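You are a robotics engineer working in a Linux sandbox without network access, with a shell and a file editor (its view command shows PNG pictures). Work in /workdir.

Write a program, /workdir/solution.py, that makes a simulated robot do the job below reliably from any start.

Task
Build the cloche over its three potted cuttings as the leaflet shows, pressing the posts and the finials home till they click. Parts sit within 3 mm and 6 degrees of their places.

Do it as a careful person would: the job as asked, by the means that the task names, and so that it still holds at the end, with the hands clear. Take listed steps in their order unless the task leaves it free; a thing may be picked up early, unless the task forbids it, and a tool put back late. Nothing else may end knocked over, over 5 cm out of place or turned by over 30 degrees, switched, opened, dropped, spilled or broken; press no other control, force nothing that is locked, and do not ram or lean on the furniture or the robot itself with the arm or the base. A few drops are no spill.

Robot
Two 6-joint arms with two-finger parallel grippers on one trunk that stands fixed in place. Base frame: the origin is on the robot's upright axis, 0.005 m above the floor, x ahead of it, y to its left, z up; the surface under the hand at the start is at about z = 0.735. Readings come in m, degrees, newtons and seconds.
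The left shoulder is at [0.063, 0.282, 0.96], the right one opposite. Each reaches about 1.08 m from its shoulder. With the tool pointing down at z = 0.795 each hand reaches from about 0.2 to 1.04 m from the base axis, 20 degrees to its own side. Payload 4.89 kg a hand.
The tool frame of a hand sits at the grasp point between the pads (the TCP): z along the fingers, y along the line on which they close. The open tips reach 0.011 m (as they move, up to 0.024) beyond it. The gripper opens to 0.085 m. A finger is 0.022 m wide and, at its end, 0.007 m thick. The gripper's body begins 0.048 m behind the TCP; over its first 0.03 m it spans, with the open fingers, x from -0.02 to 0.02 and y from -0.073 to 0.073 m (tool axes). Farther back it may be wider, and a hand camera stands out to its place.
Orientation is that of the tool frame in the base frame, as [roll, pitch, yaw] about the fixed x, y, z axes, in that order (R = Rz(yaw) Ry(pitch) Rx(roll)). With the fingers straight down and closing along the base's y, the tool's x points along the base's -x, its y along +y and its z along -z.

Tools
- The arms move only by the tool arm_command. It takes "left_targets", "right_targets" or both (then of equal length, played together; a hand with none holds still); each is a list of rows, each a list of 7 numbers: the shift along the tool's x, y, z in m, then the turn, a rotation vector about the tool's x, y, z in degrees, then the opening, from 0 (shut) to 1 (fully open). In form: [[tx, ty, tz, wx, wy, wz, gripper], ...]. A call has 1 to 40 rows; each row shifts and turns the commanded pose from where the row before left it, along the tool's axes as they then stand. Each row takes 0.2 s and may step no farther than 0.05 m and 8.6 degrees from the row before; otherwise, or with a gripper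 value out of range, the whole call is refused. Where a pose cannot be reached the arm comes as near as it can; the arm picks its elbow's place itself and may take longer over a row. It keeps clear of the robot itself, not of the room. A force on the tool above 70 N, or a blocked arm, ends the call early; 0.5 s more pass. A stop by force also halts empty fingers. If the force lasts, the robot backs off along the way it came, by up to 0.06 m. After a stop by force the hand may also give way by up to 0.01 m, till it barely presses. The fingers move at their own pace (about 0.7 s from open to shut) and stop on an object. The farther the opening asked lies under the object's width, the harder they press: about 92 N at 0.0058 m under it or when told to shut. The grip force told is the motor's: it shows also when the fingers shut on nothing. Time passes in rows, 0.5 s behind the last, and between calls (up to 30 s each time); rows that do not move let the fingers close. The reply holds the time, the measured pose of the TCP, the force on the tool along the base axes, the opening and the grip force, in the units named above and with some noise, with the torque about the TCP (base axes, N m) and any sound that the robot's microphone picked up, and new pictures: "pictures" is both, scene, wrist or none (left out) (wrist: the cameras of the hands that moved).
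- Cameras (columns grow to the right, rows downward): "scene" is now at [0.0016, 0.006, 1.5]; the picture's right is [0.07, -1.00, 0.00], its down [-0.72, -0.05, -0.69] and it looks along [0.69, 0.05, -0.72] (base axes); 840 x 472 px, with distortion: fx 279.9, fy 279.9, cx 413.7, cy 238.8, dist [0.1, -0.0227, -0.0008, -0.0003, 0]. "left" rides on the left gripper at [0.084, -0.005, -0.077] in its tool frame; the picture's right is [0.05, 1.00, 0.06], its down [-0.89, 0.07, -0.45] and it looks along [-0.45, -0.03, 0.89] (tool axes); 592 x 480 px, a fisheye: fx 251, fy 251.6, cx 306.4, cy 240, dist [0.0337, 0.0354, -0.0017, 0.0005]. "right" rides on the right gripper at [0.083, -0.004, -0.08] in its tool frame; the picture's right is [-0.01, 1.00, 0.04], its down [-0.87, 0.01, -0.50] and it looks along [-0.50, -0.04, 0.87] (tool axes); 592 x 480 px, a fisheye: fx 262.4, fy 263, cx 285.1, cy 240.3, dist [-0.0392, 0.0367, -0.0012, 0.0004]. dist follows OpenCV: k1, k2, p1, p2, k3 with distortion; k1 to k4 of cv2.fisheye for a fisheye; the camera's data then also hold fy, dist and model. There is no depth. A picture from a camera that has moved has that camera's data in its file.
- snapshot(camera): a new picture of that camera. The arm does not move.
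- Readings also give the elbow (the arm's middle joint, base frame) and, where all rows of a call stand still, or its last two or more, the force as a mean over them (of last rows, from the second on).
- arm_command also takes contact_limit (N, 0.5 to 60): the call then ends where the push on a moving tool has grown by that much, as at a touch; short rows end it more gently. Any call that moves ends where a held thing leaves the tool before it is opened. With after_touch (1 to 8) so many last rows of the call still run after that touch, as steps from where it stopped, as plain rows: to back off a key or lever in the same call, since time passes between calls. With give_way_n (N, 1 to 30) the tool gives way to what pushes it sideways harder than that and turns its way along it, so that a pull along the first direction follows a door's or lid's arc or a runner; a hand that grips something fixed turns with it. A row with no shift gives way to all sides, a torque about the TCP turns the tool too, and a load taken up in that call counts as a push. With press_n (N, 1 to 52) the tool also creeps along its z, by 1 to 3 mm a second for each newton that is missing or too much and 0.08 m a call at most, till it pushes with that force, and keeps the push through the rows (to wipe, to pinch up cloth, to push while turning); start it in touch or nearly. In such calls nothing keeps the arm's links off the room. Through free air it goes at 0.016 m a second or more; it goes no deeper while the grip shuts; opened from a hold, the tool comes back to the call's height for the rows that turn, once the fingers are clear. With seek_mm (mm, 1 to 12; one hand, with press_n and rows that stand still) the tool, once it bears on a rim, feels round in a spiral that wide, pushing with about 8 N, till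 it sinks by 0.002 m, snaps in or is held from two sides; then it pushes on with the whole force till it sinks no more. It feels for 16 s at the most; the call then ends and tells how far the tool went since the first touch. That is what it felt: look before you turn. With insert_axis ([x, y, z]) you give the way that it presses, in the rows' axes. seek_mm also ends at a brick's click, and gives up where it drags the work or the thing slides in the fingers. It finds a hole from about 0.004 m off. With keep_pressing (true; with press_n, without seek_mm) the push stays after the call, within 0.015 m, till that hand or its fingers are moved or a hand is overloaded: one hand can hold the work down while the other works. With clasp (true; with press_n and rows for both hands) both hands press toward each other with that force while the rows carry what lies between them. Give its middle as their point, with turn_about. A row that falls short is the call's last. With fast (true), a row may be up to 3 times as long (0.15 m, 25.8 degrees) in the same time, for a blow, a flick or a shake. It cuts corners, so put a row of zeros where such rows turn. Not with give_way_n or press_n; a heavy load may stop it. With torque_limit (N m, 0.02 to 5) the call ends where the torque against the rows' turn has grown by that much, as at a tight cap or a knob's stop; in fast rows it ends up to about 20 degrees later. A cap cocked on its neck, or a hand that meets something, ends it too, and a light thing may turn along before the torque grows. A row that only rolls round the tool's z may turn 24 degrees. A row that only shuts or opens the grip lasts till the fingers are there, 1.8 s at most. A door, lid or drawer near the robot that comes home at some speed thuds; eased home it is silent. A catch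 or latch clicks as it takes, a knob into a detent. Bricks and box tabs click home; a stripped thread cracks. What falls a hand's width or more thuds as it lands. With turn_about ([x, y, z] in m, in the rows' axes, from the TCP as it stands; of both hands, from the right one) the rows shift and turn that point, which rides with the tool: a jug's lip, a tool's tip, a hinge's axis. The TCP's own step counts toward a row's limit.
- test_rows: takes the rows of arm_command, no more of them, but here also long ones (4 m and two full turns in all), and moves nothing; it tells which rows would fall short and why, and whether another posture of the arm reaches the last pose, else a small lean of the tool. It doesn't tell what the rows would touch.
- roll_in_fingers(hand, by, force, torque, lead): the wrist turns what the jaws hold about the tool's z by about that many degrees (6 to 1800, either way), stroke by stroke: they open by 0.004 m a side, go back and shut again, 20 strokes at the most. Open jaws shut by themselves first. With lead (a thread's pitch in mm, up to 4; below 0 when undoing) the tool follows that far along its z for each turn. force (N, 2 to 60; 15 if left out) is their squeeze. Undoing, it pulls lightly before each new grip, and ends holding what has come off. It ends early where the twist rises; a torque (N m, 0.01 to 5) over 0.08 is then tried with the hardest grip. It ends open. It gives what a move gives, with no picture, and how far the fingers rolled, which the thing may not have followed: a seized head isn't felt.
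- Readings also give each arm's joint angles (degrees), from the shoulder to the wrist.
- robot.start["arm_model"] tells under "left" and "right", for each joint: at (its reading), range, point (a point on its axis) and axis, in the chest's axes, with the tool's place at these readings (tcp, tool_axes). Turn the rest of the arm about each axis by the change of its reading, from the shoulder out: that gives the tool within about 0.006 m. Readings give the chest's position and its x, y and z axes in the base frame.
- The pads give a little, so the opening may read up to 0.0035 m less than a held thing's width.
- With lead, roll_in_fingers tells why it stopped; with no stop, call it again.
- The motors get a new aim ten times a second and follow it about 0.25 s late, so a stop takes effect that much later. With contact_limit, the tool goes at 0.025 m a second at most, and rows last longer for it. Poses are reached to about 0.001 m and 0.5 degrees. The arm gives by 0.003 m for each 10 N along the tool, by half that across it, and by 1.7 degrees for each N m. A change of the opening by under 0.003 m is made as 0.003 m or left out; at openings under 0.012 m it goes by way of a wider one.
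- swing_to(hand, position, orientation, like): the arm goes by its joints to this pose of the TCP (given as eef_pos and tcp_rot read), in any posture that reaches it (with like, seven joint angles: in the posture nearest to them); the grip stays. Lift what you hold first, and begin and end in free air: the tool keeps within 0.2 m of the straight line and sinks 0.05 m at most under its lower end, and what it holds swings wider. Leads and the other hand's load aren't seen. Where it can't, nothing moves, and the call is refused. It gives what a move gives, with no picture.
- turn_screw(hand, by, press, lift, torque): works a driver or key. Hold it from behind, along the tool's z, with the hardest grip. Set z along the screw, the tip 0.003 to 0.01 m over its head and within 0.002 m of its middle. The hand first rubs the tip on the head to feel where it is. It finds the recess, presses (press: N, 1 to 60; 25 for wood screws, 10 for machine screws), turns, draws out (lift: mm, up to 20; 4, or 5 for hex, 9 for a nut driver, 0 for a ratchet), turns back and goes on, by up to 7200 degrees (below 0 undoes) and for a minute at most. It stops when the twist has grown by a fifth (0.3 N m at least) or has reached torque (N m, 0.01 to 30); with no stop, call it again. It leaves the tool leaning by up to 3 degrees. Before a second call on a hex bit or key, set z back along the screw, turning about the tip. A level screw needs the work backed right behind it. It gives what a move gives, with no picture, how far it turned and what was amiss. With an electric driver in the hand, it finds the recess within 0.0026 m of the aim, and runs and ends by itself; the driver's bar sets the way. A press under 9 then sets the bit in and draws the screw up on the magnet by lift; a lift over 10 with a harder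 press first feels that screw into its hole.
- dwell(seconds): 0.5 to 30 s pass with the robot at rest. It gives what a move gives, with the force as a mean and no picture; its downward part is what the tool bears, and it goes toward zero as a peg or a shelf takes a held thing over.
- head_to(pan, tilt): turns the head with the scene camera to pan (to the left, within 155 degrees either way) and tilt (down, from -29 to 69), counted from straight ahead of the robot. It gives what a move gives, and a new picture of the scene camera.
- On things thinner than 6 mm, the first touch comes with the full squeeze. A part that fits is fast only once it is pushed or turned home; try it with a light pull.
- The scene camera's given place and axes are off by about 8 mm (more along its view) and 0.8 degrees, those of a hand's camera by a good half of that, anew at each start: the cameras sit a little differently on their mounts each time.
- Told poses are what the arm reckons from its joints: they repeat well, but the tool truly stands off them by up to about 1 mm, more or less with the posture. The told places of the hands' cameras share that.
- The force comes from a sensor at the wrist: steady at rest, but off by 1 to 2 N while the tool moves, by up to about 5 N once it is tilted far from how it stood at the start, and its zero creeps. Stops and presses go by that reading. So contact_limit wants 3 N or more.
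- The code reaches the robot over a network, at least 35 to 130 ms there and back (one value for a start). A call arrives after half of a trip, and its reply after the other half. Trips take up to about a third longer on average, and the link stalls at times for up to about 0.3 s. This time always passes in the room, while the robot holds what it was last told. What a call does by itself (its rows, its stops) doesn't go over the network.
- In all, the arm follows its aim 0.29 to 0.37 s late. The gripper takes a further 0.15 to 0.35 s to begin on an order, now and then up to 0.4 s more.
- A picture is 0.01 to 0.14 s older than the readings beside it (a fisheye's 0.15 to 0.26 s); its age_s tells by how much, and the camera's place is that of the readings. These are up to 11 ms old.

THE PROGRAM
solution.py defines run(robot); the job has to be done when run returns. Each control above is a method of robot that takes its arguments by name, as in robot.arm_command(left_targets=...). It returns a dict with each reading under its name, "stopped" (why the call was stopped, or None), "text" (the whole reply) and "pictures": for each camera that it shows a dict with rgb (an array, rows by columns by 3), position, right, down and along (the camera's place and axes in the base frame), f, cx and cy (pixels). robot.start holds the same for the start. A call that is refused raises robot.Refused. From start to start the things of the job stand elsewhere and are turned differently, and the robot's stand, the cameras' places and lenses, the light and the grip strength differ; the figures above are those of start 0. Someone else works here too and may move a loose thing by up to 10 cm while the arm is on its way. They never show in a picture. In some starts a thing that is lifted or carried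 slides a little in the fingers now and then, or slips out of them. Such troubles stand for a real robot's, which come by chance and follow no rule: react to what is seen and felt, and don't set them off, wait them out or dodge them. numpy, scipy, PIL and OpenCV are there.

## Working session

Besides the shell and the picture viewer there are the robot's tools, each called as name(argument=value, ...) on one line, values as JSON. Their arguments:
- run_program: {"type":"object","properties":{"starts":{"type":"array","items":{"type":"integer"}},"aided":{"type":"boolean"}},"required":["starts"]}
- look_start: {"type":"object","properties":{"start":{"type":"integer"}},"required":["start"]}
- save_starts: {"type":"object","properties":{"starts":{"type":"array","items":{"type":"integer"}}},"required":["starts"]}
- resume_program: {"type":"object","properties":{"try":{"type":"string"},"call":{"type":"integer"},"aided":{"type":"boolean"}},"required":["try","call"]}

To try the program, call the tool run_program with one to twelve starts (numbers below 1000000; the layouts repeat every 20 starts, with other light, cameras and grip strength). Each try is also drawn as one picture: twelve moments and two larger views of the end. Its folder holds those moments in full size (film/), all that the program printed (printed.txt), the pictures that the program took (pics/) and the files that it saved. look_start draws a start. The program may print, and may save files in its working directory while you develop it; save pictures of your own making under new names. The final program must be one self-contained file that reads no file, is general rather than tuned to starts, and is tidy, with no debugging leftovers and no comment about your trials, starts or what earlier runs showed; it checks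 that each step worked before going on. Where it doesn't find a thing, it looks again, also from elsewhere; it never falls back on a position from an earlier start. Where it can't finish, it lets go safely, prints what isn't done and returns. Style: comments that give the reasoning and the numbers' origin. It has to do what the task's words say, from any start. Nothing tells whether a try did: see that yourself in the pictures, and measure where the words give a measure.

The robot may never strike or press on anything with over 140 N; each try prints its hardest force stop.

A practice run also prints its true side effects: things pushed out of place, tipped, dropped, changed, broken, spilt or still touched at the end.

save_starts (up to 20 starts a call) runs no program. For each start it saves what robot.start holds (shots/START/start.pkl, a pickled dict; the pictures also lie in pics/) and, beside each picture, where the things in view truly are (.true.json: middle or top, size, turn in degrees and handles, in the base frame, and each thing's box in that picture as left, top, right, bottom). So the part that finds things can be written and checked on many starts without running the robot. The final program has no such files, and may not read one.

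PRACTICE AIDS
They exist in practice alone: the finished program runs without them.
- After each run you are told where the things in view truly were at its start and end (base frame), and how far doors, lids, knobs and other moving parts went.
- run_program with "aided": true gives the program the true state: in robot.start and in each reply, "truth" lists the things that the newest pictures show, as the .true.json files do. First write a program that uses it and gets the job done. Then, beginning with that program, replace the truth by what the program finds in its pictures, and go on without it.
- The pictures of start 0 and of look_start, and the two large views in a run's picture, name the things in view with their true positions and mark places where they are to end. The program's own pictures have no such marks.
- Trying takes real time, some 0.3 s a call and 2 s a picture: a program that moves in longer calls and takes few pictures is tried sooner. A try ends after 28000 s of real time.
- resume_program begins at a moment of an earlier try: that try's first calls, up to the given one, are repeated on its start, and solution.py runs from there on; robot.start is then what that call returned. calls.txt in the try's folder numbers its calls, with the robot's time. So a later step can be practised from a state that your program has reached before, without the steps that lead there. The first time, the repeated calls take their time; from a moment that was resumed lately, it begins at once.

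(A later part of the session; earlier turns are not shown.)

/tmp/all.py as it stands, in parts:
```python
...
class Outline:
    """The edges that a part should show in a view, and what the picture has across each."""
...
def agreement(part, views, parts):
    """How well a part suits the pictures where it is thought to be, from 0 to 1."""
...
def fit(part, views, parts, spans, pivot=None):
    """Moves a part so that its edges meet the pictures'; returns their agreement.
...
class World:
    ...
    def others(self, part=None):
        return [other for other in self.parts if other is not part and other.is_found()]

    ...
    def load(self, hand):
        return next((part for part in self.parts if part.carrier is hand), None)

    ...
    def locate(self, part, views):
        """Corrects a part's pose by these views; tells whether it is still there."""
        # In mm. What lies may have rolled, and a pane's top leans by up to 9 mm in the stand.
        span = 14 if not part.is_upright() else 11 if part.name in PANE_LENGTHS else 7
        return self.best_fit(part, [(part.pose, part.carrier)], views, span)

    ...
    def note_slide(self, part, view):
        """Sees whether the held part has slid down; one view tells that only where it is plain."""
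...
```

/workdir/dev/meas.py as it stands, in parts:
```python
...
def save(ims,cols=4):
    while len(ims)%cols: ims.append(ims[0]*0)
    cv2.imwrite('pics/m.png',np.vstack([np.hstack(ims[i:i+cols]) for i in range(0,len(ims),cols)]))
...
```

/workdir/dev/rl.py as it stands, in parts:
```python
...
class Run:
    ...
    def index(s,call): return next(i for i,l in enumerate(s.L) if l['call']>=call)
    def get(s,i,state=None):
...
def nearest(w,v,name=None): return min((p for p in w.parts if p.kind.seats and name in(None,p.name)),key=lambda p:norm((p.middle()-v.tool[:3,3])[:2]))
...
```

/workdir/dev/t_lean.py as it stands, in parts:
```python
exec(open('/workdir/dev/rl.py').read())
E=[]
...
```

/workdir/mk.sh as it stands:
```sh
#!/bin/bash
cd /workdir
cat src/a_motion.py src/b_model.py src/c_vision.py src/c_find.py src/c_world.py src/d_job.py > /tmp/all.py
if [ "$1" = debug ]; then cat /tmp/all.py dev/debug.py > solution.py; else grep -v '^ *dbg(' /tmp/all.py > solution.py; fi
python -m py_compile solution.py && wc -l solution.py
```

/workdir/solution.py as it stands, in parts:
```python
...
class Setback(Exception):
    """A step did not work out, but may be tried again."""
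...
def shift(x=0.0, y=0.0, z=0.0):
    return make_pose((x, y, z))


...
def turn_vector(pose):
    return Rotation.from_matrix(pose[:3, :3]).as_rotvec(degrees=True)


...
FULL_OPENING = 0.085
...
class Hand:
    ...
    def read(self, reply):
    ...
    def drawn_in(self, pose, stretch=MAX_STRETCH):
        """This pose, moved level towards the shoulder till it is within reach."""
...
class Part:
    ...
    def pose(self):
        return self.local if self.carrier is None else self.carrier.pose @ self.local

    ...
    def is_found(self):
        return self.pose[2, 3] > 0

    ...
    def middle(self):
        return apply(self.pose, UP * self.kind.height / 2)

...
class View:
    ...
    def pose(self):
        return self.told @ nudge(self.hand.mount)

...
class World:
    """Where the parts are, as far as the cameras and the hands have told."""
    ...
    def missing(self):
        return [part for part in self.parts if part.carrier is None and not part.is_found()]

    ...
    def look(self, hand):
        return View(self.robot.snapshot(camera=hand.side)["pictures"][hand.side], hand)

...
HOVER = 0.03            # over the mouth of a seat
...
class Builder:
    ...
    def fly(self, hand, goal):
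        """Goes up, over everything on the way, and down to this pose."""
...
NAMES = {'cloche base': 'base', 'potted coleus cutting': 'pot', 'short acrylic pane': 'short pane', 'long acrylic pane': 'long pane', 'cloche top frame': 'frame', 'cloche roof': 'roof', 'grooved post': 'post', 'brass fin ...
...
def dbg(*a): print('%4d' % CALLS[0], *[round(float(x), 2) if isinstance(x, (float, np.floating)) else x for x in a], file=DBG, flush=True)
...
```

```bash
cd /workdir && cp final_v3.py solution.py; for d in runs/036_*; do echo == $d; grep -h "DROP\|FALLEN\|thud" $d/dbg.txt | grep -v "z \[ 2[3-6]\.[0-9 ] 1[23][0-9].[0-9 ]\] tilt 0" | cut -c1-120; done
```

```text
== runs/036_start200
 225 DROP short pane row 0 [718.2 364.3 965.4] from [718.6 364.2 742. ]
 247 FALLEN short acrylic pane [721. 364. 793.] z [  7.7 108.7] tilt 2
 247 FALLEN long acrylic pane [747. 345. 793.] z [  7.7 108.7] tilt 0
 247 FALLEN long acrylic pane [775. 326. 793.] z [  7.7 108.7] tilt 0
 256 DROP long pane row 0 [773.7 325.1 964.6] from [773.7 325.3 742. ]
 278 FALLEN short acrylic pane [721. 364. 793.] z [  7.7 108.7] tilt 2
 278 FALLEN long acrylic pane [747. 345. 793.] z [  7.7 108.7] tilt 0
 278 FALLEN long acrylic pane [775. 326. 793.] z [  7.7 108.7] tilt 0
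== runs/036_start201
 248 EVENT thud None
 248 DROP short pane row 8 [624.1 212.9 960.2] from [634.7 312.5 737.3]
 270 FALLEN short acrylic pane [606. 189. 748.] z [ 0.3 35.3] tilt 77
 270 FALLEN long acrylic pane [666. 320. 787.] z [  7.3 107.3] tilt 0
 270 FALLEN long acrylic pane [699. 328. 787.] z [  7.3 107.3] tilt 0
 305 DROP long pane row 0 [699.2 328.3 960. ] from [700.1 328.2 737.3]
 327 FALLEN short acrylic pane [606. 189. 748.] z [ 0.3 35.3] tilt 77
 327 FALLEN long acrylic pane [701. 330. 787.] z [  7.3 108.3] tilt 3
== runs/036_start202
 239 DROP short pane row 0 [700.5 296.  969. ] from [700.5 296.  740.6]
 261 FALLEN short acrylic pane [654. 279. 765.] z [30.4 33.4] tilt 90
 261 FALLEN long acrylic pane [733. 307. 794.] z [  8.4 113.4] tilt 0
 261 FALLEN long acrylic pane [766. 318. 794.] z [  8.4 113.4] tilt 0
 294 DROP long pane row 1 [733.3 308.  968.8] from [733.4 307.3 740.6]
 316 FALLEN short acrylic pane [654. 279. 765.] z [30.4 33.4] tilt 90
 316 FALLEN long acrylic pane [736. 309. 794.] z [  8.4 113.4] tilt 5
== runs/036_start203
 236 DROP short pane row 1 [563.4 319.8 973.4] from [562.4 319.7 743.5]
 258 FALLEN short acrylic pane [594. 338. 800.] z [ 26.5 103.5] tilt 46
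 258 FALLEN long acrylic pane [627. 355. 796.] z [  8.5 113.5] tilt 5
 258 FALLEN long acrylic pane [655. 370. 797.] z [  8.5 113.5] tilt 0
== runs/036_start205
 218 DROP short pane row 1 [666.6 363.1 976. ] from [666.8 363.  746.2]
 240 FALLEN short acrylic pane [618. 364. 758.] z [-0.2 40.8] tilt 110
 240 FALLEN short acrylic pane [702. 370. 799.] z [  7.8 113.8] tilt 0
 240 FALLEN long acrylic pane [737. 376. 799.] z [  7.8 113.8] tilt 0
 240 FALLEN long acrylic pane [772. 382. 799.] z [  7.8 113.8] tilt 0
 270 EVENT thud None
 270 DROP long pane row 4 [712.8 291.9 976.3] from [735.7 375.3 746.2]
 292 FALLEN short acrylic pane [618. 364. 758.] z [-0.2 40.8] tilt 110
 292 FALLEN long acrylic pane [737. 376. 799.] z [  7.8 113.8] tilt 0
 292 FALLEN long acrylic pane [772. 382. 799.] z [  7.8 113.8] tilt 0
== runs/036_start206
 230 EVENT thud None
 230 DROP short pane row 4 [638.6 182.5 972. ] from [634.3 262.4 748.8]
 252 FALLEN short acrylic pane [629. 279. 800.] z [  8.8 108.8] tilt 0
 252 FALLEN long acrylic pane [667. 271. 800.] z [  8.8 108.8] tilt 0
 252 FALLEN long acrylic pane [699. 280. 800.] z [  8.8 108.8] tilt 0
 294 EVENT thud None
 294 DROP long pane row 8 [579.6  10.  971.3] from [699.8 280.7 748.8]
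 296 EVENT thud, thud, thud None
 316 FALLEN short acrylic pane [630. 279. 800.] z [  8.8 108.8] tilt 0
 316 FALLEN long acrylic pane [224.  35.  48.] z [-695.2 -691.2] tilt 90
== runs/036_start208
 254 DROP short pane row 8 [710.7  71.  983.8] from [747.7 288.3 756.3]
 276 FALLEN short acrylic pane [860. 110. 751.] z [0.6 4.6] tilt 90
 276 FALLEN long acrylic pane [781. 277. 809.] z [  8.6 112.6] tilt 0
 276 FALLEN long acrylic pane [814. 265. 809.] z [  8.6 112.6] tilt 0
 285 DROP long pane row 8 [773.8 204.5 984.1] from [780.5 276.4 756.3]
 307 FALLEN short acrylic pane [860. 110. 751.] z [0.6 4.6] tilt 90
 307 FALLEN long acrylic pane [739. 178. 827.] z [  0.6 155.6] tilt 90
 307 FALLEN long acrylic pane [819. 265. 809.] z [  8.6 112.6] tilt 5
== runs/036_start209
 227 EVENT thud None
 227 DROP short pane row 3 [794.7 174.7 976.7] from [823.9 203.7 753.4]
 249 FALLEN short acrylic pane [831. 199. 805.] z [  8.4 110.4] tilt 4
 249 FALLEN short acrylic pane [853. 222. 805.] z [  8.4 110.4] tilt 0
 249 FALLEN long acrylic pane [881. 241. 805.] z [  8.4 110.4] tilt 0
 249 FALLEN long acrylic pane [910. 259. 805.] z [  8.4 110.4] tilt 0
 314 EVENT thud None
 314 DROP long pane row 4 [845.4 144.8 977.1] from [910.  259.3 753.4]
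 336 FALLEN short acrylic pane [829. 201. 805.] z [  8.4 110.4] tilt 5
 336 FALLEN long acrylic pane [937. 418. 748.] z [0.4 4.4] tilt 90
== runs/036_start211
 206 EVENT thud None
 206 DROP short pane row 2 [755.7  25.  976.4] from [787.9  -6.  753. ]
 229 FALLEN short acrylic pane [796. -39. 803.] z [  7.6 108.6] tilt 0
 229 FALLEN short acrylic pane [788.  -8. 803.] z [  7.6 108.6] tilt 2
 229 FALLEN long acrylic pane [785.  28. 803.] z [  7.6 108.6] tilt 0
 229 FALLEN long acrylic pane [772.  59. 803.] z [  7.6 108.6] tilt 0
 262 DROP long pane row 2 [760.9  77.  975. ] from [772.3  60.5 753. ]
 284 FALLEN short acrylic pane [788.  -7. 803.] z [  7.6 108.6] tilt 2
 284 FALLEN long acrylic pane [785.  29. 803.] z [  7.6 108.6] tilt 0
 284 FALLEN long acrylic pane [768.  61. 803.] z [  7.6 108.6] tilt 2
== runs/036_start213
 249 EVENT thud None
 249 DROP short pane row 8 [688.9  59.  969.1] from [ 786.9 -207.4  743.2]
 272 FALLEN short acrylic pane [729. -27. 785.] z [ 0.6 98.6] tilt 21
 272 FALLEN long acrylic pane [ 819. -199.  795.] z [  8.6 111.6] tilt 0
 272 FALLEN long acrylic pane [ 853. -191.  795.] z [  8.6 111.6] tilt 0
 280 EVENT thud None
 280 DROP long pane row 2 [ 810.2 -185.8  969.9] from [ 820.5 -199.2  743.2]
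 303 FALLEN short acrylic pane [729. -27. 785.] z [ 0.6 98.6] tilt 21
 303 FALLEN long acrylic pane [ 823. -198.  795.] z [  8.6 111.6] tilt 5
 303 FALLEN long acrylic pane [ 853. -191.  795.] z [  8.6 111.6] tilt 0
```

```bash
cd /workdir && python - <<'E'
import glob,json,numpy as np
from PIL import Image, ImageDraw
out=[]
for d in '030_start121 030_start124 030_start128 030_start133 031_start145 035_start160 035_start161 035_start178'.split():
    P=sorted(glob.glob(f'runs/{d}/pics/*.png'),key=lambda f:int(f.split('/')[-1].split('_')[0]))[3:]
    pos=[np.array(json.load(open(p[:-4]+'.json'))['position']) for p in P]
    for i in range(21,len(P)):
        if np.linalg.norm(pos[i]-pos[0])<0.025 and np.linalg.norm(pos[i+1]-pos[1])<0.03: out.append((d,P[i-1]))
W=Image.new('RGB',(296*5,240*((len(out)+4)//5)))
for i,(d,p) in enumerate(out):
    m=Image.open(p).resize((296,240)); ImageDraw.Draw(m).text((2,2),d+' '+p.split('/')[-1],fill='yellow'); W.paste(m,(296*(i%5),240*(i//5)))
W.save('/tmp/m.png')
E
```

```text
(no output)
```

View /tmp/m.png

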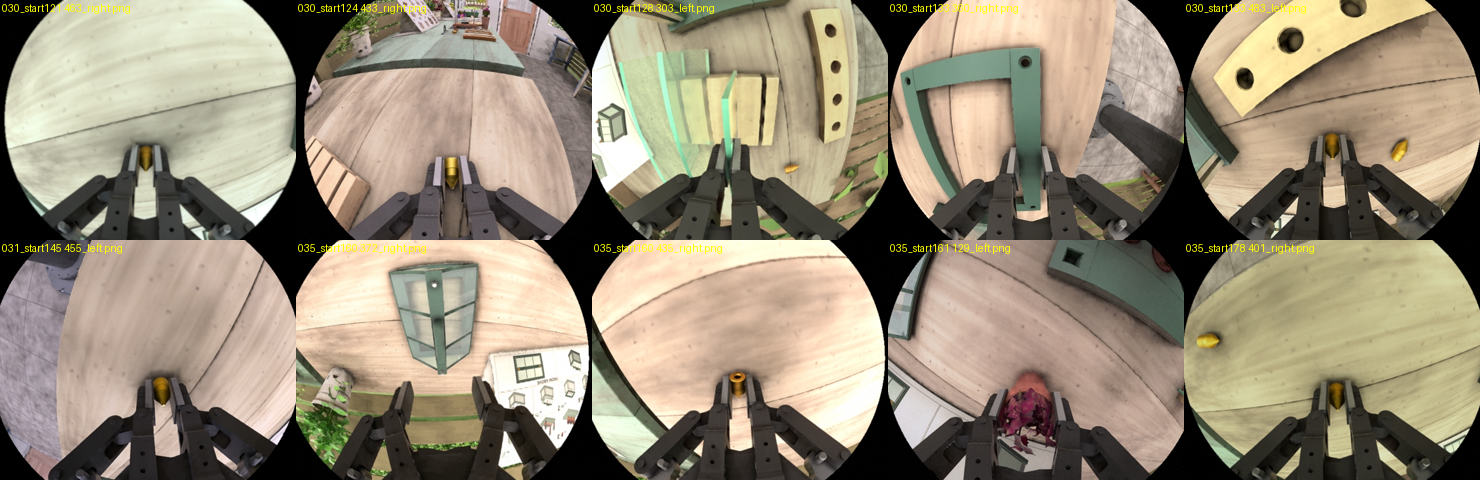

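```bash
cd /workdir && cat > dev/drop5.py <<'E'

# practice only: lets go of parts in mid-flight, to exercise the recovery
_rng, _which, _seen = [], {}, {}
_set_in = Builder.set_in
def _dropping(b, hand, part, seat):
    w = b.world
    if not _rng: _rng.append(np.random.default_rng(int(w.base.pose[0, 3] * 1e5)))
    rng = _rng[0]
    if part.name in DROPS:
        _seen[part.name] = _seen.get(part.name, 0) + 1
        if _which.setdefault(part.name, rng.integers(1, len(part.kind.seats) + 1)) == _seen[part.name]:
            row = int(rng.choice(ROWS)); shut, wide = part.kind.shut / FULL_OPENING, (part.kind.width + 0.01) / FULL_OPENING
            def play(poses, **k):
                path = [hand.aim] * (1 + max(0, -row)) + poses[:row + 4]
                rows = [np.r_[s[:3, 3], turn_vector(s), shut if i < row else wide].tolist() for i, s in enumerate(inv(a) @ c for a, c in zip(path, path[1:]))]
                hand.read(hand.robot.arm_command(**{hand.side + '_targets': rows})); hand.aim = hand.pose; hand.opening = wide * FULL_OPENING
            hand.play = play
            b.fly(hand, hand.drawn_in(shift(z=part.kind.depth + HOVER) @ w.base.pose @ seat @ inv(part.local)))
            del hand.play
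            dbg('DROP', part.name, 'row', row, part.middle() * 1e3, 'from', part.haunts[0][0][:3, 3] * 1e3)
            w.look(hand)
            raise Setback('dropped')
    return _set_in(b, hand, part, seat)
Builder.set_in = _dropping
_take = World.take_stock
def _taking(w, V):
    gone = {p.name for p in w.missing()}
    if w.base.is_found() and len(gone) < 4:
        T = {tuple(np.round(t['centre'], 2)): t for v in V for t in v.truth or [] if NAMES.get(t['name']) in gone}
        for t in T.values(): dbg('FALLEN', t['name'], np.array(t['centre']) * 1e3, 'z', (np.array(t['foot_top_z']) - w.table) * 1e3, 'tilt', t['tilt'])
    _take(w, V)
World.take_stock = _taking
E
./mk.sh debug && (echo "DROPS, ROWS, PATIENCE = ('frame', 'roof'), [0, 1, 2, 2, 3, 4, 5, 7], 4"; cat dev/drop5.py) >> solution.py && python -m py_compile solution.py
```

```text
1857 solution.py
```

run_program(starts=[220,221,222,225,226,227,231,232], aided=true)

```text
start 220: the program ran to its end; ended at 1186 s after 603 calls; force stops 0; side effects: none; picture: runs/037_start220/film.png
truly, at the start (base frame, m): cloche base middle [0.727, 0.09, 0.747], turned -74.0 degrees; potted coleus cutting middle [0.866, 0.036, 0.776], turned -39.0 degrees; potted coleus cutting middle [0.569, 0.085, 0.776], turned -111.0 degrees; potted coleus cutting middle [0.865, -0.049, 0.776], turned -126.0 degrees; short acrylic pane middle [0.693, 0.383, 0.793], turned 55.0 degrees; short acrylic pane middle [0.72, 0.364, 0.793], turned 55.0 degrees; long acrylic pane middle [0.748, 0.345, 0.793], turned 55.0 degrees; long acrylic pane middle [0.775, 0.326, 0.793], turned 55.0 degrees; cloche top frame middle [0.685, -0.192, 0.742], turned -68.0 degrees; cloche roof middle [0.952, -0.165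, 0.773], turned -172.0 degrees; grooved post middle [0.602, 0.443, 0.806], turned 163.0 degrees; grooved post middle [0.596, 0.396, 0.806], turned 167.0 degrees; grooved post middle [0.589, 0.35, 0.806], turned -126.0 degrees; grooved post middle [0.582, 0.304, 0.806], turned 105.0 degrees; brass finial middle [0.557, -0.197, 0.742], turned -154.0 degrees; brass finial middle [0.777, -0.431, 0.742], turned -10.0 degrees
truly, at the end (base frame, m): cloche base middle [0.727, 0.09, 0.747], turned -74.0 degrees; potted coleus cutting middle [0.713, 0.136, 0.784], turned -129.0 degrees; potted coleus cutting middle [0.74, 0.044, 0.784], turned -141.0 degrees; potted coleus cutting middle [0.727, 0.089, 0.784], turned -95.0 degrees; short acrylic pane middle [0.704, 0.171, 0.81], turned 16.0 degrees; short acrylic pane middle [0.75, 0.009, 0.81], turned 16.0 degrees; long acrylic pane middle [0.78, 0.106, 0.81], turned -74.0 degrees; long acrylic pane middle [0.672, 0.075, 0.81], turned -74.0 degrees; cloche top frame middle [0.727, 0.091, 0.869], turned 106.0 degrees; cloche roof middle [0.728, 0.092, 0.906], turned -74.0 degrees; grooved post middle [0.696, -0.006, 0.809], turned 106.0 degrees; grooved post middle [0.65, 0.156, 0.809], turned 106.0 degrees; grooved post middle [0.758, 0.186, 0.809], turned -165.0 degrees; grooved post middle [0.804, 0.024, 0.809], turned -164.0 degrees; brass finial middle [0.708, 0.164, 0.94], turned -104.0 degrees; brass finial middle [0.749, 0.02, 0.94], turned 94.0 degrees
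Setback: dropped.
Setback: dropped.
Setback: the right arm was stopped: stopped in row 26 (right hand): the held thing left the tool; the commanded pose is now the measured one.
Setback: the fingers shut to 0.0 mm on the finial.
The cloche is built.

start 221: the program ran to its end; ended at 1036 s after 528 calls; force stops 1, the hardest at 70 N; side effects: none; picture: runs/037_start221/film.png
truly, at the start (base frame, m): cloche base middle [0.64, 0.061, 0.742], turned -74.0 degrees; potted coleus cutting middle [0.509, 0.057, 0.771], turned 30.0 degrees; potted coleus cutting middle [0.832, 0.034, 0.771], turned 126.0 degrees; potted coleus cutting middle [0.688, -0.358, 0.771], turned -86.0 degrees; short acrylic pane middle [0.602, 0.304, 0.787], turned -76.0 degrees; short acrylic pane middle [0.634, 0.312, 0.787], turned 104.0 degrees; long acrylic pane middle [0.666, 0.32, 0.787], turned 104.0 degrees; long acrylic pane middle [0.699, 0.328, 0.787], turned 104.0 degrees; cloche top frame middle [0.581, -0.207, 0.737], turned -102.0 degrees; cloche roof middle [0.792, -0.191, 0.768], turned -173.0 degrees; grooved post middle [0.519, 0.365, 0.8], turned -102.0 degrees; grooved post middle [0.516, 0.319, 0.8], turned 134.0 degrees; grooved post middle [0.513, 0.273, 0.8], turned -68.0 degrees; grooved post middle [0.51, 0.227, 0.8], turned -151.0 degrees; brass finial middle [0.579, -0.37, 0.738], turned 144.0 degrees; brass finial middle [0.529, -0.045, 0.738], turned -60.0 degrees
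truly, at the end (base frame, m): cloche base middle [0.642, 0.062, 0.742], turned -74.0 degrees; potted coleus cutting middle [0.656, 0.016, 0.779], turned -14.0 degrees; potted coleus cutting middle [0.63, 0.108, 0.779], turned 7.0 degrees; potted coleus cutting middle [0.641, 0.062, 0.779], turned 19.0 degrees; short acrylic pane middle [0.619, 0.142, 0.804], turned 16.0 degrees; short acrylic pane middle [0.665, -0.018, 0.804], turned -164.0 degrees; long acrylic pane middle [0.696, 0.077, 0.804], turned 106.0 degrees; long acrylic pane middle [0.589, 0.046, 0.804], turned 106.0 degrees; cloche top frame middle [0.641, 0.062, 0.863], turned -74.0 degrees; cloche roof middle [0.642, 0.062, 0.9], turned -74.0 degrees; grooved post middle [0.565, 0.126, 0.803], turned -164.0 degrees; grooved post middle [0.672, 0.157, 0.803], turned 106.0 degrees; grooved post middle [0.612, -0.034, 0.803], turned 16.0 degrees; grooved post middle [0.718, -0.003, 0.803], turned -164.0 degrees; brass finial middle [0.663, -0.009, 0.934], turned -74.0 degrees; brass finial middle [0.622, 0.133, 0.934], turned 52.0 degrees
Setback: dropped.
Setback: dropped.
The cloche is built.

start 222: the program ran to its end; ended at 655 s after 263 calls; force stops 0; side effects: none; picture: runs/037_start222/film.png
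truly, at the start (base frame, m): cloche base middle [0.69, 0.075, 0.746], turned -70.0 degrees; potted coleus cutting middle [0.527, 0.167, 0.777], turned 39.0 degrees; potted coleus cutting middle [0.815, 0.054, 0.777], turned -98.0 degrees; potted coleus cutting middle [0.517, 0.091, 0.777], turned -38.0 degrees; short acrylic pane middle [0.667, 0.284, 0.794], turned 109.0 degrees; short acrylic pane middle [0.7, 0.296, 0.794], turned 109.0 degrees; long acrylic pane middle [0.733, 0.307, 0.794], turned 109.0 degrees; long acrylic pane middle [0.766, 0.318, 0.794], turned 109.0 degrees; cloche top frame middle [0.643, -0.184, 0.74], turned -81.0 degrees; cloche roof middle [0.84, -0.139, 0.773], turned -95.0 degrees; grooved post middle [0.509, 0.387, 0.807], turned 41.0 degrees; grooved post middle [0.51, 0.339, 0.807], turned -1.0 degrees; grooved post middle [0.512, 0.29, 0.807], turned -85.0 degrees; grooved post middle [0.513, 0.242, 0.807], turned -47.0 degrees; brass finial middle [0.784, -0.329, 0.741], turned -61.0 degrees; brass finial middle [0.633, -0.393, 0.741], turned 85.0 degrees
truly, at the end (base frame, m): cloche base middle [0.69, 0.075, 0.746], turned -70.0 degrees; potted coleus cutting middle [0.674, 0.123, 0.784], turned -46.0 degrees; potted coleus cutting middle [0.735, 0.12, 0.779], turned -121.0 degrees; potted coleus cutting middle [0.706, 0.028, 0.784], turned 161.0 degrees; short acrylic pane middle [0.667, 0.284, 0.794], turned 109.0 degrees; short acrylic pane middle [0.7, 0.296, 0.794], turned 109.0 degrees; long acrylic pane middle [0.733, 0.307, 0.794], turned 109.0 degrees; long acrylic pane middle [0.766, 0.318, 0.794], turned 109.0 degrees; cloche top frame middle [0.643, -0.184, 0.74], turned -81.0 degrees; cloche roof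 middle [0.84, -0.139, 0.773], turned -95.0 degrees; grooved post middle [0.509, 0.387, 0.807], turned 41.0 degrees; grooved post middle [0.51, 0.339, 0.807], turned -1.0 degrees; grooved post middle [0.512, 0.29, 0.807], turned -85.0 degrees; grooved post middle [0.513, 0.242, 0.807], turned -47.0 degrees; brass finial middle [0.784, -0.329, 0.741], turned -61.0 degrees; brass finial middle [0.633, -0.393, 0.741], turned 85.0 degrees
Setback: the pot does not show in its seat.
Setback: the pot is not where it was.
Setback: the fingers met something on their way to the pot.
Setback: the pot is not where it was.
Setback: the pot is not to be seen.
Setback: the pot is not to be seen.
Setback: the pot is not to be seen.
Setback: the pot is not to be seen.
Giving up: the pot is not to be seen.
Not built in: post, post, post, post, short pane, short pane, long pane, long pane, frame, roof, finial, finial.

start 225: the program ran to its end; ended at 991 s after 538 calls; force stops 0; side effects: none; picture: runs/037_start225/film.png
truly, at the start (base frame, m): cloche base middle [0.651, 0.129, 0.751], turned 4.0 degrees; potted coleus cutting middle [0.484, 0.111, 0.782], turned -85.0 degrees; potted coleus cutting middle [0.839, 0.043, 0.782], turned 114.0 degrees; potted coleus cutting middle [0.672, -0.04, 0.782], turned 47.0 degrees; short acrylic pane middle [0.668, 0.364, 0.799], turned 100.0 degrees; short acrylic pane middle [0.702, 0.37, 0.799], turned 100.0 degrees; long acrylic pane middle [0.737, 0.376, 0.799], turned 100.0 degrees; long acrylic pane middle [0.772, 0.382, 0.799], turned 100.0 degrees; cloche top frame middle [0.556, -0.173, 0.745], turned -88.0 degrees; cloche roof middle [0.817, -0.202, 0.778], turned 100.0 degrees; grooved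 post middle [0.533, 0.444, 0.813], turned 113.0 degrees; grooved post middle [0.533, 0.395, 0.813], turned -38.0 degrees; grooved post middle [0.532, 0.346, 0.813], turned -165.0 degrees; grooved post middle [0.532, 0.298, 0.813], turned 34.0 degrees; brass finial middle [0.559, -0.35, 0.746], turned -28.0 degrees; brass finial middle [0.658, -0.122, 0.746], turned -146.0 degrees
truly, at the end (base frame, m): cloche base middle [0.65, 0.13, 0.751], turned 3.0 degrees; potted coleus cutting middle [0.601, 0.127, 0.789], turned -82.0 degrees; potted coleus cutting middle [0.7, 0.133, 0.789], turned 72.0 degrees; potted coleus cutting middle [0.649, 0.13, 0.789], turned 50.0 degrees; short acrylic pane middle [0.563, 0.124, 0.817], turned 94.0 degrees; short acrylic pane middle [0.738, 0.135, 0.817], turned 94.0 degrees; long acrylic pane middle [0.653, 0.072, 0.817], turned -177.0 degrees; long acrylic pane middle [0.647, 0.188, 0.817], turned -177.0 degrees; cloche top frame middle [0.65, 0.13, 0.878], turned 3.0 degrees; cloche roof middle [0.649, 0.128, 0.918], turned 3.0 degrees; grooved post middle [0.566, 0.066, 0.816], turned 93.0 degrees; grooved post middle [0.741, 0.076, 0.816], turned -87.0 degrees; grooved post middle [0.735, 0.193, 0.816], turned -87.0 degrees; grooved post middle [0.559, 0.183, 0.816], turned 3.0 degrees; brass finial middle [0.727, 0.133, 0.953], turned -177.0 degrees; brass finial middle [0.571, 0.124, 0.953], turned -105.0 degrees
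Setback: dropped.
Setback: dropped.
Setback: the right arm was stopped: stopped in row 5 (right hand): the held thing left the tool; the commanded pose is now the measured one.
The cloche is built.

start 226: the program ran to its end; ended at 953 s after 494 calls; force stops 0; side effects: none; picture: runs/037_start226/film.png
truly, at the start (base frame, m): cloche base middle [0.635, 0.025, 0.754], turned -75.0 degrees; potted coleus cutting middle [0.495, 0.114, 0.783], turned 47.0 degrees; potted coleus cutting middle [0.487, -0.03, 0.783], turned -75.0 degrees; potted coleus cutting middle [0.762, -0.122, 0.783], turned -23.0 degrees; short acrylic pane middle [0.602, 0.253, 0.8], turned 106.0 degrees; short acrylic pane middle [0.634, 0.262, 0.8], turned 106.0 degrees; long acrylic pane middle [0.667, 0.271, 0.8], turned 106.0 degrees; long acrylic pane middle [0.699, 0.28, 0.8], turned 106.0 degrees; cloche top frame middle [0.564, -0.253, 0.749], turned -82.0 degrees; cloche roof middle [0.793, -0.247, 0.78], turned -177.0 degrees; grooved post middle [0.48, 0.363, 0.813], turned 145.0 degrees; grooved post middle [0.501, 0.321, 0.813], turned 135.0 degrees; grooved post middle [0.521, 0.279, 0.813], turned -73.0 degrees; grooved post middle [0.542, 0.237, 0.813], turned 10.0 degrees; brass finial middle [0.69, -0.468, 0.75], turned -19.0 degrees; brass finial middle [0.609, -0.393, 0.75], turned -108.0 degrees
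truly, at the end (base frame, m): cloche base middle [0.634, 0.023, 0.754], turned -75.0 degrees; potted coleus cutting middle [0.634, 0.023, 0.791], turned -43.0 degrees; potted coleus cutting middle [0.646, -0.024, 0.791], turned 179.0 degrees; potted coleus cutting middle [0.621, 0.071, 0.791], turned 80.0 degrees; short acrylic pane middle [0.655, -0.058, 0.817], turned -165.0 degrees; short acrylic pane middle [0.612, 0.105, 0.817], turned -165.0 degrees; long acrylic pane middle [0.579, 0.008, 0.817], turned 105.0 degrees; long acrylic pane middle [0.687, 0.036, 0.817], turned 105.0 degrees; cloche top frame middle [0.634, 0.023, 0.875], turned -76.0 degrees; cloche roof middle [0.635, 0.024, 0.913], turned -76.0 degrees; grooved post middle [0.667, 0.118, 0.816], turned 105.0 degrees; grooved post middle [0.709, -0.044, 0.816], turned -165.0 degrees; grooved post middle [0.559, 0.09, 0.816], turned 15.0 degrees; grooved post middle [0.601, -0.072, 0.816], turned 14.0 degrees; brass finial middle [0.617, 0.096, 0.947], turned -76.0 degrees; brass finial middle [0.654, -0.048, 0.947], turned -76.0 degrees
Setback: dropped.
Setback: dropped.
The cloche is built.

start 227: the program ran to its end; ended at 755 s after 376 calls; force stops 0; side effects: none; picture: runs/037_start227/film.png
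truly, at the start (base frame, m): cloche base middle [0.661, -0.076, 0.747], turned -99.0 degrees; potted coleus cutting middle [0.798, 0.094, 0.778], turned 125.0 degrees; potted coleus cutting middle [0.487, -0.081, 0.778], turned 114.0 degrees; potted coleus cutting middle [0.622, 0.104, 0.778], turned 10.0 degrees; short acrylic pane middle [0.666, 0.199, 0.795], turned 71.0 degrees; short acrylic pane middle [0.699, 0.187, 0.795], turned 71.0 degrees; long acrylic pane middle [0.733, 0.176, 0.795], turned 71.0 degrees; long acrylic pane middle [0.766, 0.165, 0.795], turned 71.0 degrees; cloche top frame middle [0.56, -0.332, 0.742], turned -84.0 degrees; cloche roof middle [0.733, -0.341, 0.774], turned -87.0 degrees; grooved post middle [0.555, 0.169, 0.809], turned 172.0 degrees; grooved post middle [0.548, 0.121, 0.809], turned -53.0 degrees; grooved post middle [0.541, 0.072, 0.809], turned 93.0 degrees; grooved post middle [0.535, 0.024, 0.809], turned -86.0 degrees; brass finial middle [0.478, -0.518, 0.743], turned -128.0 degrees; brass finial middle [0.601, -0.49, 0.743], turned -3.0 degrees
truly, at the end (base frame, m): cloche base middle [0.659, -0.076, 0.747], turned -100.0 degrees; potted coleus cutting middle [0.667, -0.026, 0.786], turned 39.0 degrees; potted coleus cutting middle [0.651, -0.127, 0.786], turned 61.0 degrees; potted coleus cutting middle [0.659, -0.076, 0.786], turned 91.0 degrees; short acrylic pane middle [0.673, 0.011, 0.813], turned -10.0 degrees; short acrylic pane middle [0.644, -0.162, 0.813], turned -10.0 degrees; long acrylic pane middle [0.601, -0.065, 0.813], turned -100.0 degrees; long acrylic pane middle [0.716, -0.085, 0.813], turned -100.0 degrees; cloche top frame middle [0.594, -0.273, 0.754], turned -96.0 degrees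; cloche roof middle [0.734, -0.341, 0.774], turned -88.0 degrees; grooved post middle [0.616, 0.02, 0.812], turned 81.0 degrees; grooved post middle [0.702, -0.172, 0.812], turned -10.0 degrees; grooved post middle [0.587, -0.153, 0.812], turned 81.0 degrees; grooved post middle [0.731, 0.001, 0.812], turned -99.0 degrees; brass finial middle [0.478, -0.518, 0.743], turned -128.0 degrees; brass finial middle [0.601, -0.49, 0.743], turned -3.0 degrees
Setback: dropped.
Setback: the frame is not where it was.
Setback: the frame is not to be seen.
Setback: the frame is not to be seen.
Giving up: the frame is not to be seen.
Not built in: frame, roof, finial, finial.

start 231: the program ran to its end; ended at 1009 s after 528 calls; force stops 0; side effects: none; picture: runs/037_start231/film.png
truly, at the start (base frame, m): cloche base middle [0.584, 0.264, 0.758], turned -83.0 degrees; potted coleus cutting middle [0.453, 0.273, 0.787], turned 153.0 degrees; potted coleus cutting middle [0.766, 0.118, 0.787], turned -9.0 degrees; potted coleus cutting middle [0.482, 0.207, 0.787], turned 28.0 degrees; short acrylic pane middle [0.796, -0.039, 0.803], turned 14.0 degrees; short acrylic pane middle [0.788, -0.006, 0.803], turned -166.0 degrees; long acrylic pane middle [0.785, 0.028, 0.803], turned -166.0 degrees; long acrylic pane middle [0.772, 0.059, 0.803], turned -166.0 degrees; cloche top frame middle [0.61, 0.016, 0.752], turned 87.0 degrees; cloche roof middle [0.662, 0.478, 0.783], turned -111.0 degrees; grooved post middle [0.435, 0.554, 0.816], turned -150.0 degrees; grooved post middle [0.446, 0.509, 0.816], turned -176.0 degrees; grooved post middle [0.458, 0.463, 0.816], turned 63.0 degrees; grooved post middle [0.469, 0.418, 0.816], turned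 -81.0 degrees; brass finial middle [0.679, -0.131, 0.753], turned 76.0 degrees; brass finial middle [0.63, -0.18, 0.753], turned 42.0 degrees
truly, at the end (base frame, m): cloche base middle [0.583, 0.264, 0.758], turned -83.0 degrees; potted coleus cutting middle [0.588, 0.216, 0.794], turned -111.0 degrees; potted coleus cutting middle [0.577, 0.311, 0.794], turned 132.0 degrees; potted coleus cutting middle [0.583, 0.265, 0.794], turned -56.0 degrees; short acrylic pane middle [0.573, 0.347, 0.82], turned 7.0 degrees; short acrylic pane middle [0.593, 0.181, 0.82], turned -174.0 degrees; long acrylic pane middle [0.639, 0.27, 0.82], turned 97.0 degrees; long acrylic pane middle [0.528, 0.257, 0.82], turned 97.0 degrees; cloche top frame middle [0.583, 0.264, 0.879], turned 97.0 degrees; cloche roof middle [0.583, 0.264, 0.917], turned 97.0 degrees; grooved post middle [0.629, 0.354, 0.819], turned 97.0 degrees; grooved post middle [0.537, 0.174, 0.819], turned 96.0 degrees; grooved post middle [0.648, 0.187, 0.819], turned 6.0 degrees; grooved post middle [0.518, 0.341, 0.819], turned -173.0 degrees; brass finial middle [0.592, 0.189, 0.95], turned -84.0 degrees; brass finial middle [0.575, 0.338, 0.95], turned 74.0 degrees
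Setback: dropped.
Setback: the roof is not where it was.
Setback: dropped.
The cloche is built.

start 232: the program ran to its end; ended at 1168 s after 584 calls; force stops 0; side effects: none; picture: runs/037_start232/film.png
truly, at the start (base frame, m): cloche base middle [0.618, 0.07, 0.756], turned -107.0 degrees; potted coleus cutting middle [0.469, 0.191, 0.785], turned -83.0 degrees; potted coleus cutting middle [0.49, 0.083, 0.785], turned 95.0 degrees; potted coleus cutting middle [0.795, 0.049, 0.785], turned -117.0 degrees; short acrylic pane middle [0.627, 0.294, 0.802], turned 115.0 degrees; short acrylic pane middle [0.658, 0.308, 0.802], turned 115.0 degrees; long acrylic pane middle [0.688, 0.322, 0.802], turned 115.0 degrees; long acrylic pane middle [0.718, 0.335, 0.802], turned 115.0 degrees; cloche top frame middle [0.496, -0.141, 0.751], turned -95.0 degrees; cloche roof middle [0.689, -0.182, 0.782], turned 1.0 degrees; grooved post middle [0.595, 0.461, 0.815], turned 70.0 degrees; grooved post middle [0.563, 0.427, 0.815], turned -120.0 degrees; grooved post middle [0.531, 0.394, 0.815], turned -22.0 degrees; grooved post middle [0.499, 0.361, 0.815], turned 41.0 degrees; brass finial middle [0.713, -0.318, 0.752], turned 68.0 degrees; brass finial middle [0.615, -0.291, 0.752], turned -10.0 degrees
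truly, at the end (base frame, m): cloche base middle [0.619, 0.07, 0.756], turned -107.0 degrees; potted coleus cutting middle [0.619, 0.07, 0.793], turned 171.0 degrees; potted coleus cutting middle [0.605, 0.024, 0.793], turned 167.0 degrees; potted coleus cutting middle [0.634, 0.116, 0.793], turned -89.0 degrees; short acrylic pane middle [0.595, -0.01, 0.818], turned 163.0 degrees; short acrylic pane middle [0.642, 0.149, 0.818], turned 163.0 degrees; long acrylic pane middle [0.566, 0.085, 0.818], turned 73.0 degrees; long acrylic pane middle [0.672, 0.053, 0.818], turned 73.0 degrees; cloche top frame middle [0.619, 0.07, 0.877], turned -107.0 degrees; cloche roof middle [0.619, 0.07, 0.914], turned 73.0 degrees; grooved post middle [0.696, 0.133, 0.817], turned -17.0 degrees; grooved post middle [0.542, 0.006, 0.817], turned 163.0 degrees; grooved post middle [0.648, -0.026, 0.817], turned -107.0 degrees; grooved post middle [0.59, 0.165, 0.817], turned -17.0 degrees; brass finial middle [0.64, 0.141, 0.947], turned 11.0 degrees; brass finial middle [0.571, -0.192, 0.752], turned 60.0 degrees
Setback: dropped.
Setback: dropped.
Setback: the right arm was stopped: stopped in row 4 (right hand): the held thing left the tool; the commanded pose is now the measured one.
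Setback: the fingers shut to 0.0 mm on the finial.
Setback: the right arm was stopped: stopped in row 9 (right hand): the held thing left the tool; the commanded pose is now the measured one.
Giving up: the finial does not get to its seat.
Not built in: finial.
```

```bash
cd /workdir && cp final_v3.py solution.py; grep -v "stock \(post\|short\|long\|pane\|frame\|roof\|finial\)" runs/037_start222/dbg.txt | cut -c1-170 | head -70; echo; grep -B4 -A4 "EVENT.*force" runs/037_start221/dbg.txt | cut -c1-220; for d in runs/037_*; do echo == $d; grep -h "DROP\|FALLEN cloche" $d/dbg.txt | cut -c1-120; done
```

```text
  43 measure True 101.54 732.45 [ 4.6 -2.6  0.5 -0.2  0.4 -0.1] [ 2.4  2.9  1.3  0.3  0.2 -0. ]
  43 stock base [689.6  74.9 732.4] 0.86 err [0.4 0.1 0.6] yaw 0.1 tilt 0
  43 stock pot [516.6  90.5 732.4] 0.78 err [0.4 0.5 0.6] yaw -38.0 tilt 0
  43 stock pot [526.3 166.3 732.4] 0.71 err [0.7 0.7 0.6] yaw 39.0 tilt 0
  43 stock pot [814.1  54.7 732.4] 0.72 err [ 0.9 -0.7  0.6] yaw -8.0 tilt 0
  45 locate pot True 0.58 moved [-1.3  0.2] err [1.7 0.3 0.6] yaw -38.0 tilt 0
  49 grip pot left 40.9 16.6 [ 0.   0.5 -0. ] [-0.  -0.1  0. ] posture 0.47 0 -82 lean 0
  52 held pot 0.52 [0. 0. 0.] err [-0.8  0.2  0.9] yaw -38.1 tilt 0
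  52 locate base True 0.65 moved [0.2 0.3] err [ 0.2 -0.2  0.6] yaw 0.1 tilt 0
  59 touch pot 0.09
  62 locate base True 0.67 moved [ 0.8 -0.1] err [-0.6 -0.   0.6] yaw 0.1 tilt 0
  62 SET pot True 0.52 err [-1.7  0.1  0.9] yaw -38.9 tilt 0
  64 locate pot True 0.45 moved [5.8 0.7] err [-4.9 -1.4  0.6] yaw -8.0 tilt 0 BIG
  68 grip pot left 40.3 17.7 [-0.  -0.3 -0. ] [-0. -0.  0.] posture 0.75 0 -31 lean 0
  71 SLIDE pot 0.19 [ 0.  -0.  -8.6] err [-4.5  2.8  9.5] yaw -8.9 tilt 1 BIG
  71 locate base True 0.68 moved [-1.6  0.6] err [ 1.  -0.7  0.6] yaw 0.0 tilt 0
  77 touch pot 8.54
  78 held pot 0.3 [ 0. -0.  0.] err [-4.1  1.9  9.4] yaw -8.9 tilt 1 BIG
  79   bear 8.54 [-0.8 -0.9  5.2] 0.0
  80   wiggle 0.8 8.54 [-1.2 -0.3  5. ] -0.01
  82 touch pot 8.64
  83   bear 8.64 [-0.6 -0.2  5. ] -0.01
  84   wiggle 1.3 8.54 [-0.4 -0.9  4.7] -0.01
  86 touch pot 8.64
  89 locate base True 0.67 moved [0.5 0. ] err [ 0.5 -0.7  0.6] yaw 0.0 tilt 0
  89 SET pot False 0.27 err [47.7  3.2 12.9] yaw 36.0 tilt 90 BIG
  93 locate base True 0.73 moved [-0.1 -0.3] err [ 0.7 -0.4  0.6] yaw 0.1 tilt 0
  93 SET pot False 0.24 err [47.8  3.4 12.9] yaw 36.1 tilt 90 BIG
  93 SETBACK the pot does not show in its seat
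 112 FALLEN potted coleus cutting [527. 167. 777.] z [ 0.6 87.6] tilt 0
 112 FALLEN potted coleus cutting [720. 126. 779.] z [20.6 73.6] tilt 90
 112 FALLEN potted coleus cutting [707.  28. 784.] z [ 8.6 94.6] tilt 0
 112 stock base [689.2  75.2 732.4] 0.78 err [ 0.8 -0.2  0.6] yaw 0.1 tilt 0
 112 stock pot [706.3  28.  740.1] 0.6 err [0.7 0.  0.9] yaw -38.9 tilt 0
 112 stock pot [525.5 166.9 732.4] 0.74 err [1.5 0.1 0.6] yaw 39.0 tilt 0
 112 stock pot [741.7 127.2 732.4] 0.53 err [-21.7  -1.2  20.6] yaw -4.0 tilt 90 BIG
 115 locate pot True 0.56 moved [ 0.2 -0.4] err [1.2 0.5 0.6] yaw 39.0 tilt 0
 119 grip pot left 40.9 17.2 [-0.   0.7 -0. ] [ 0.2  0.4 -0. ] posture 0.44 0 -74 lean 0
 122 held pot 0.58 [0. 0. 0.] err [ 0.8 -0.6  0.6] yaw 39.0 tilt 1
 122 locate base True 0.65 moved [0.1 0.2] err [ 0.7 -0.4  0.6] yaw 0.1 tilt 0
 130 touch pot 0.08
 133 locate base True 0.72 moved [0.1 0.5] err [ 0.6 -0.8  0.6] yaw 0.2 tilt 0
 133 SET pot True 0.61 err [ 1.6 -0.   0.9] yaw 39.2 tilt 0
 135 locate pot False 0.06 moved [0. 0.] err [-5.7 -6.2 22.6] yaw -29.0 tilt 90 BIG
 135 SETBACK the pot is not where it was
 154 stock base [689.1  75.2 732.4] 0.79 err [ 0.9 -0.2  0.6] yaw 0.0 tilt 0
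 154 stock pot [706.2  28.1 740.1] 0.62 err [ 0.8 -0.1  0.9] yaw -39.0 tilt 0
 154 stock pot [671.9 122.4 740.1] 0.62 err [2.1 0.6 0.9] yaw 39.0 tilt 0
 154 stock pot [749.8 128.2 732.4] 0.42 err [-13.8  -7.2  22.6] yaw -29.0 tilt 90 BIG
 157 locate pot True 0.45 moved [ 0.  -3.7] err [-13.8  -3.5  22.6] yaw -29.0 tilt 90 BIG
 159 SETBACK the fingers met something on their way to the pot
 178 stock base [689.5  75.5 732.4] 0.74 err [ 0.5 -0.5  0.6] yaw 0.0 tilt 0
 178 stock pot [706.6  28.4 740.1] 0.67 err [-0.6 -0.4  0.9] yaw -39.0 tilt 0
 178 stock pot [672.3 122.6 740.1] 0.65 err [1.7 0.4 0.9] yaw 39.0 tilt 0
 178 stock pot [751.5 122.5 732.4] 0.45 err [-16.5  -2.5  22.6] yaw -31.0 tilt 90 BIG
 181 locate pot False 0.14 moved [0. 0.] err [-16.5  -2.5  22.6] yaw -31.0 tilt 90 BIG
 181 SETBACK the pot is not where it was
 200 stock base [689.1  75.4 732.4] 0.77 err [ 0.9 -0.4  0.6] yaw 0.1 tilt 0
 200 stock pot [706.2  28.2 740.1] 0.62 err [-0.2 -0.2  0.9] yaw -38.9 tilt 0
 200 stock pot [672.  122.5 740.1] 0.62 err [2.  0.5 0.9] yaw 39.1 tilt 0
 200 stock pot [672.1 124.3 740.1] 0.71 err [ 1.9 -1.3  0.9] yaw -5.9 tilt 0
 200 SETBACK the pot is not to be seen
 220 stock base [689.1  75.3 732.4] 0.76 err [ 0.9 -0.3  0.6] yaw 0.0 tilt 0
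 220 stock pot [706.2  28.1 740.1] 0.65 err [-0.2 -0.1  0.9] yaw -39.0 tilt 0
 220 stock pot [672.  122.4 740.1] 0.55 err [2.  0.6 0.9] yaw 39.0 tilt 0
 220 stock pot [672.  124.2 740.1] 0.69 err [ 2.  -1.2  0.9] yaw -6.0 tilt 0
 220 SETBACK the pot is not to be seen
 240 stock base [689.3  75.2 732.4] 0.7 err [ 0.7 -0.2  0.6] yaw -0.1 tilt 0
 240 stock pot [706.5  28.1 740.1] 0.62 err [-0.5 -0.1  0.9] yaw -39.1 tilt 0
 240 stock pot [672.1 122.3 740.1] 0.67 err [1.9 0.7 0.9] yaw 38.9 tilt 0

 418 locate base True 0.76 moved [ 0.1 -0.4] err [ 0.1 -0.5  0.7] yaw 0.1 tilt 0
 420 locate roof True 0.69 moved [-0.7  1.2] err [1.1 0.3 0.7] yaw 0.4 tilt 0
 424 grip roof right 11.2 79.7 [-0.1  0.1 -0. ] [-0.2 -0.   0.1] posture 0.70 -0 -5 lean 0
 427 held roof 0.51 [0. 0. 0.] err [0.7 0.5 0.3] yaw 0.2 tilt 0
 445 EVENT None stopped in row 4 (right hand): the force on the tool passed its limit at 70 N (the readings are from after the stop); the commanded pose is now the measured one
 445 touch roof 0.88
 448 locate base True 0.73 moved [0.1 0.2] err [2.  0.3 0.7] yaw 0.1 tilt 0
 448 SET roof True 0.73 err [0.  0.3 1. ] yaw 0.1 tilt 0
 448 stand cost finial 9.61
== runs/037_start220
 304 DROP frame row 2 [ 685.  -185.9  925.7] from [ 685.4 -190.5  734. ]
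 327 FALLEN cloche top frame [ 689. -190.  742.] z [ 1.3 14.3] tilt 0
 364 DROP roof row 4 [ 911.9 -150.6  945. ] from [ 950.5 -162.8  733.7]
 387 FALLEN cloche roof [ 935. -166.  773.] z [ 1.3 77.3] tilt 0
== runs/037_start221
 331 DROP frame row 0 [ 579.8 -207.3  921.7] from [ 579.2 -206.5  729.7]
 354 FALLEN cloche top frame [ 579. -206.  737.] z [ 0.7 13.7] tilt 0
 391 DROP roof row 5 [ 743.3 -112.4  940.8] from [ 791.  -190.1  729.3]
 414 FALLEN cloche roof [ 817. -201.  768.] z [ 0.7 75.7] tilt 0
== runs/037_start222
== runs/037_start225
 298 DROP frame row 1 [ 557.8 -172.6  933. ] from [ 557.9 -173.2  738.5]
 320 FALLEN cloche top frame [ 561. -173.  745.] z [-0. 14.] tilt 0
 359 DROP roof row 3 [ 787.  -140.8  959. ] from [ 818.  -201.4  738. ]
 382 FALLEN cloche roof [ 855. -196.  778.] z [-0. 79.] tilt 0
== runs/037_start226
 306 DROP frame row 0 [ 563.1 -253.4  933.3] from [ 563.1 -253.2  742. ]
 329 FALLEN cloche top frame [ 564. -253.  749.] z [-0. 13.] tilt 0
 366 DROP roof row 3 [ 767.8 -204.   954.6] from [ 792.7 -245.6  742. ]
 389 FALLEN cloche roof [ 820. -242.  780.] z [-0. 76.] tilt 0
== runs/037_start227
 304 DROP frame row 7 [ 645.6 -110.9  928.2] from [ 559.7 -331.2  734.7]
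 327 FALLEN cloche top frame [ 594. -273.  754.] z [ 0.5 39.5] tilt 7
 373 FALLEN cloche top frame [ 594. -273.  754.] z [ 0.5 39.5] tilt 7
== runs/037_start231
 293 DROP frame row 1 [609.   15.7 936. ] from [608.9  15.5 744.8]
 315 FALLEN cloche top frame [612.  15. 752.] z [ 0.2 13.2] tilt 0
 379 DROP roof row 3 [628.5 509.  954.8] from [632.5 538.5 744.8]
 401 FALLEN cloche roof [647. 546. 783.] z [ 0.2 76.2] tilt 0
== runs/037_start232
 307 DROP frame row 1 [ 496.5 -141.   933.8] from [ 496.  -141.3  743.4]
 330 FALLEN cloche top frame [ 494. -141.  751.] z [ 0.7 13.7] tilt 0
 366 DROP roof row 3 [ 672.7 -125.8  955.5] from [ 688.  -182.7  743.3]
 389 FALLEN cloche roof [ 683. -178.  782.] z [ 0.7 75.7] tilt 0
 423 FALLEN cloche roof [ 686. -177.  782.] z [ 0.7 75.7] tilt 0
```

```bash
cd /workdir && export OMP_NUM_THREADS=1 && ./mk.sh >/dev/null && sed -n '/^def overlay/,/^def loadcal/p' dev/vis.py && cat > dev/t_222.py <<'E'
exec(open('/workdir/dev/rl.py').read())
r=Run('037_start222'); ims=[]
for call in (64,68,71):
    i=r.index(call); w,v=r.get(i); p=nearest(w,v,'pot')
    for k in range(2):
        if k: w2,_=r.get(i+1); 
        if k and call==64: w.locate(p,[v])
        if k and call==68: print(fit(p,[v],w.others(),(7,1.5,0,.7,0,0),v.tool))
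        if k and call==71: w.note_slide(p,v)
        o=Outline(v,p,w.others(),4); c=o.pixels.mean(0).astype(int); print(call,k,agreement(p,[v],w.others()),p.pose[:3,3]*1e3,len(o.pixels))
        im=cv2.resize(v.rgb.astype(np.uint8)[c[1]-60:c[1]+60,c[0]-60:c[0]+60],None,fx=4,fy=4,interpolation=cv2.INTER_CUBIC)
        for q in o.pixels: cv2.circle(im,tuple(np.rint((q-c+60+.5)*4).astype(int).tolist()),2,(0,255,255),-1)
        ims.append(im)
Image.fromarray(np.vstack([np.hstack(ims[0::2]),np.hstack(ims[1::2])])).save('/tmp/m.png')
E
python dev/t_222.py
```

```text
def overlay(v,show,parts,k=3,size=None,margin=12):
    O=[Outline(v,p,parts,4) for p in show]; O=[o for o in O if len(o.points)]
    if not O: return np.zeros((size or 10,size or 10,3),np.uint8)
    px=np.vstack([o.pixels for o in O]); lo=px.min(0)-margin; hi=px.max(0)+margin
    if size: k=size/(hi-lo).max(); c=(lo+hi)/2; lo=c-size/k/2; wh=(size,size)
    else: wh=tuple(((hi-lo)*k).astype(int))
    im=cv2.warpAffine(v.rgb,np.array([[k,0,-lo[0]*k],[0,k,-lo[1]*k]]),wh,flags=cv2.INTER_CUBIC); im=(im*min(2,230/np.percentile(im,97))).clip(0,255).astype(np.uint8)
    for o in O:
        pl,tr=o.match(np.zeros(len(o.points)),.7)
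        for p,t in zip(o.pixels,tr): cv2.circle(im,tuple(np.rint((p-lo)*k*16).astype(int)),22,(0,255,0) if t>.4 else (255,0,0),-1,cv2.LINE_AA,4)
    return im
def sheet(ims,cols,out='/tmp/m.png'):
    h=max(i.shape[0] for i in ims); w=max(i.shape[1] for i in ims); S=np.zeros((h*((len(ims)+cols-1)//cols),w*cols,3),np.uint8)
    for i,m in enumerate(ims): S[i//cols*h:i//cols*h+m.shape[0],i%cols*w:i%cols*w+m.shape[1]]=m
    Image.fromarray(S).save(out)
def loadcal(s,tags=None):
64 0 0.4533079254701078 [814.12  54.72 732.45] 58
64 1 0.4541146068432091 [819.9   55.37 732.45] 58
68 0 0.313875336927782 [819.93  55.26 732.45] 57
0.5271434136161228
68 1 0.5271434136161228 [814.63  54.05 732.45] 55
71 0 0.288206932393818 [673.45 122.16 788.15] 56
71 1 0.19118463881392495 [673.45 122.16 779.51] 56
```

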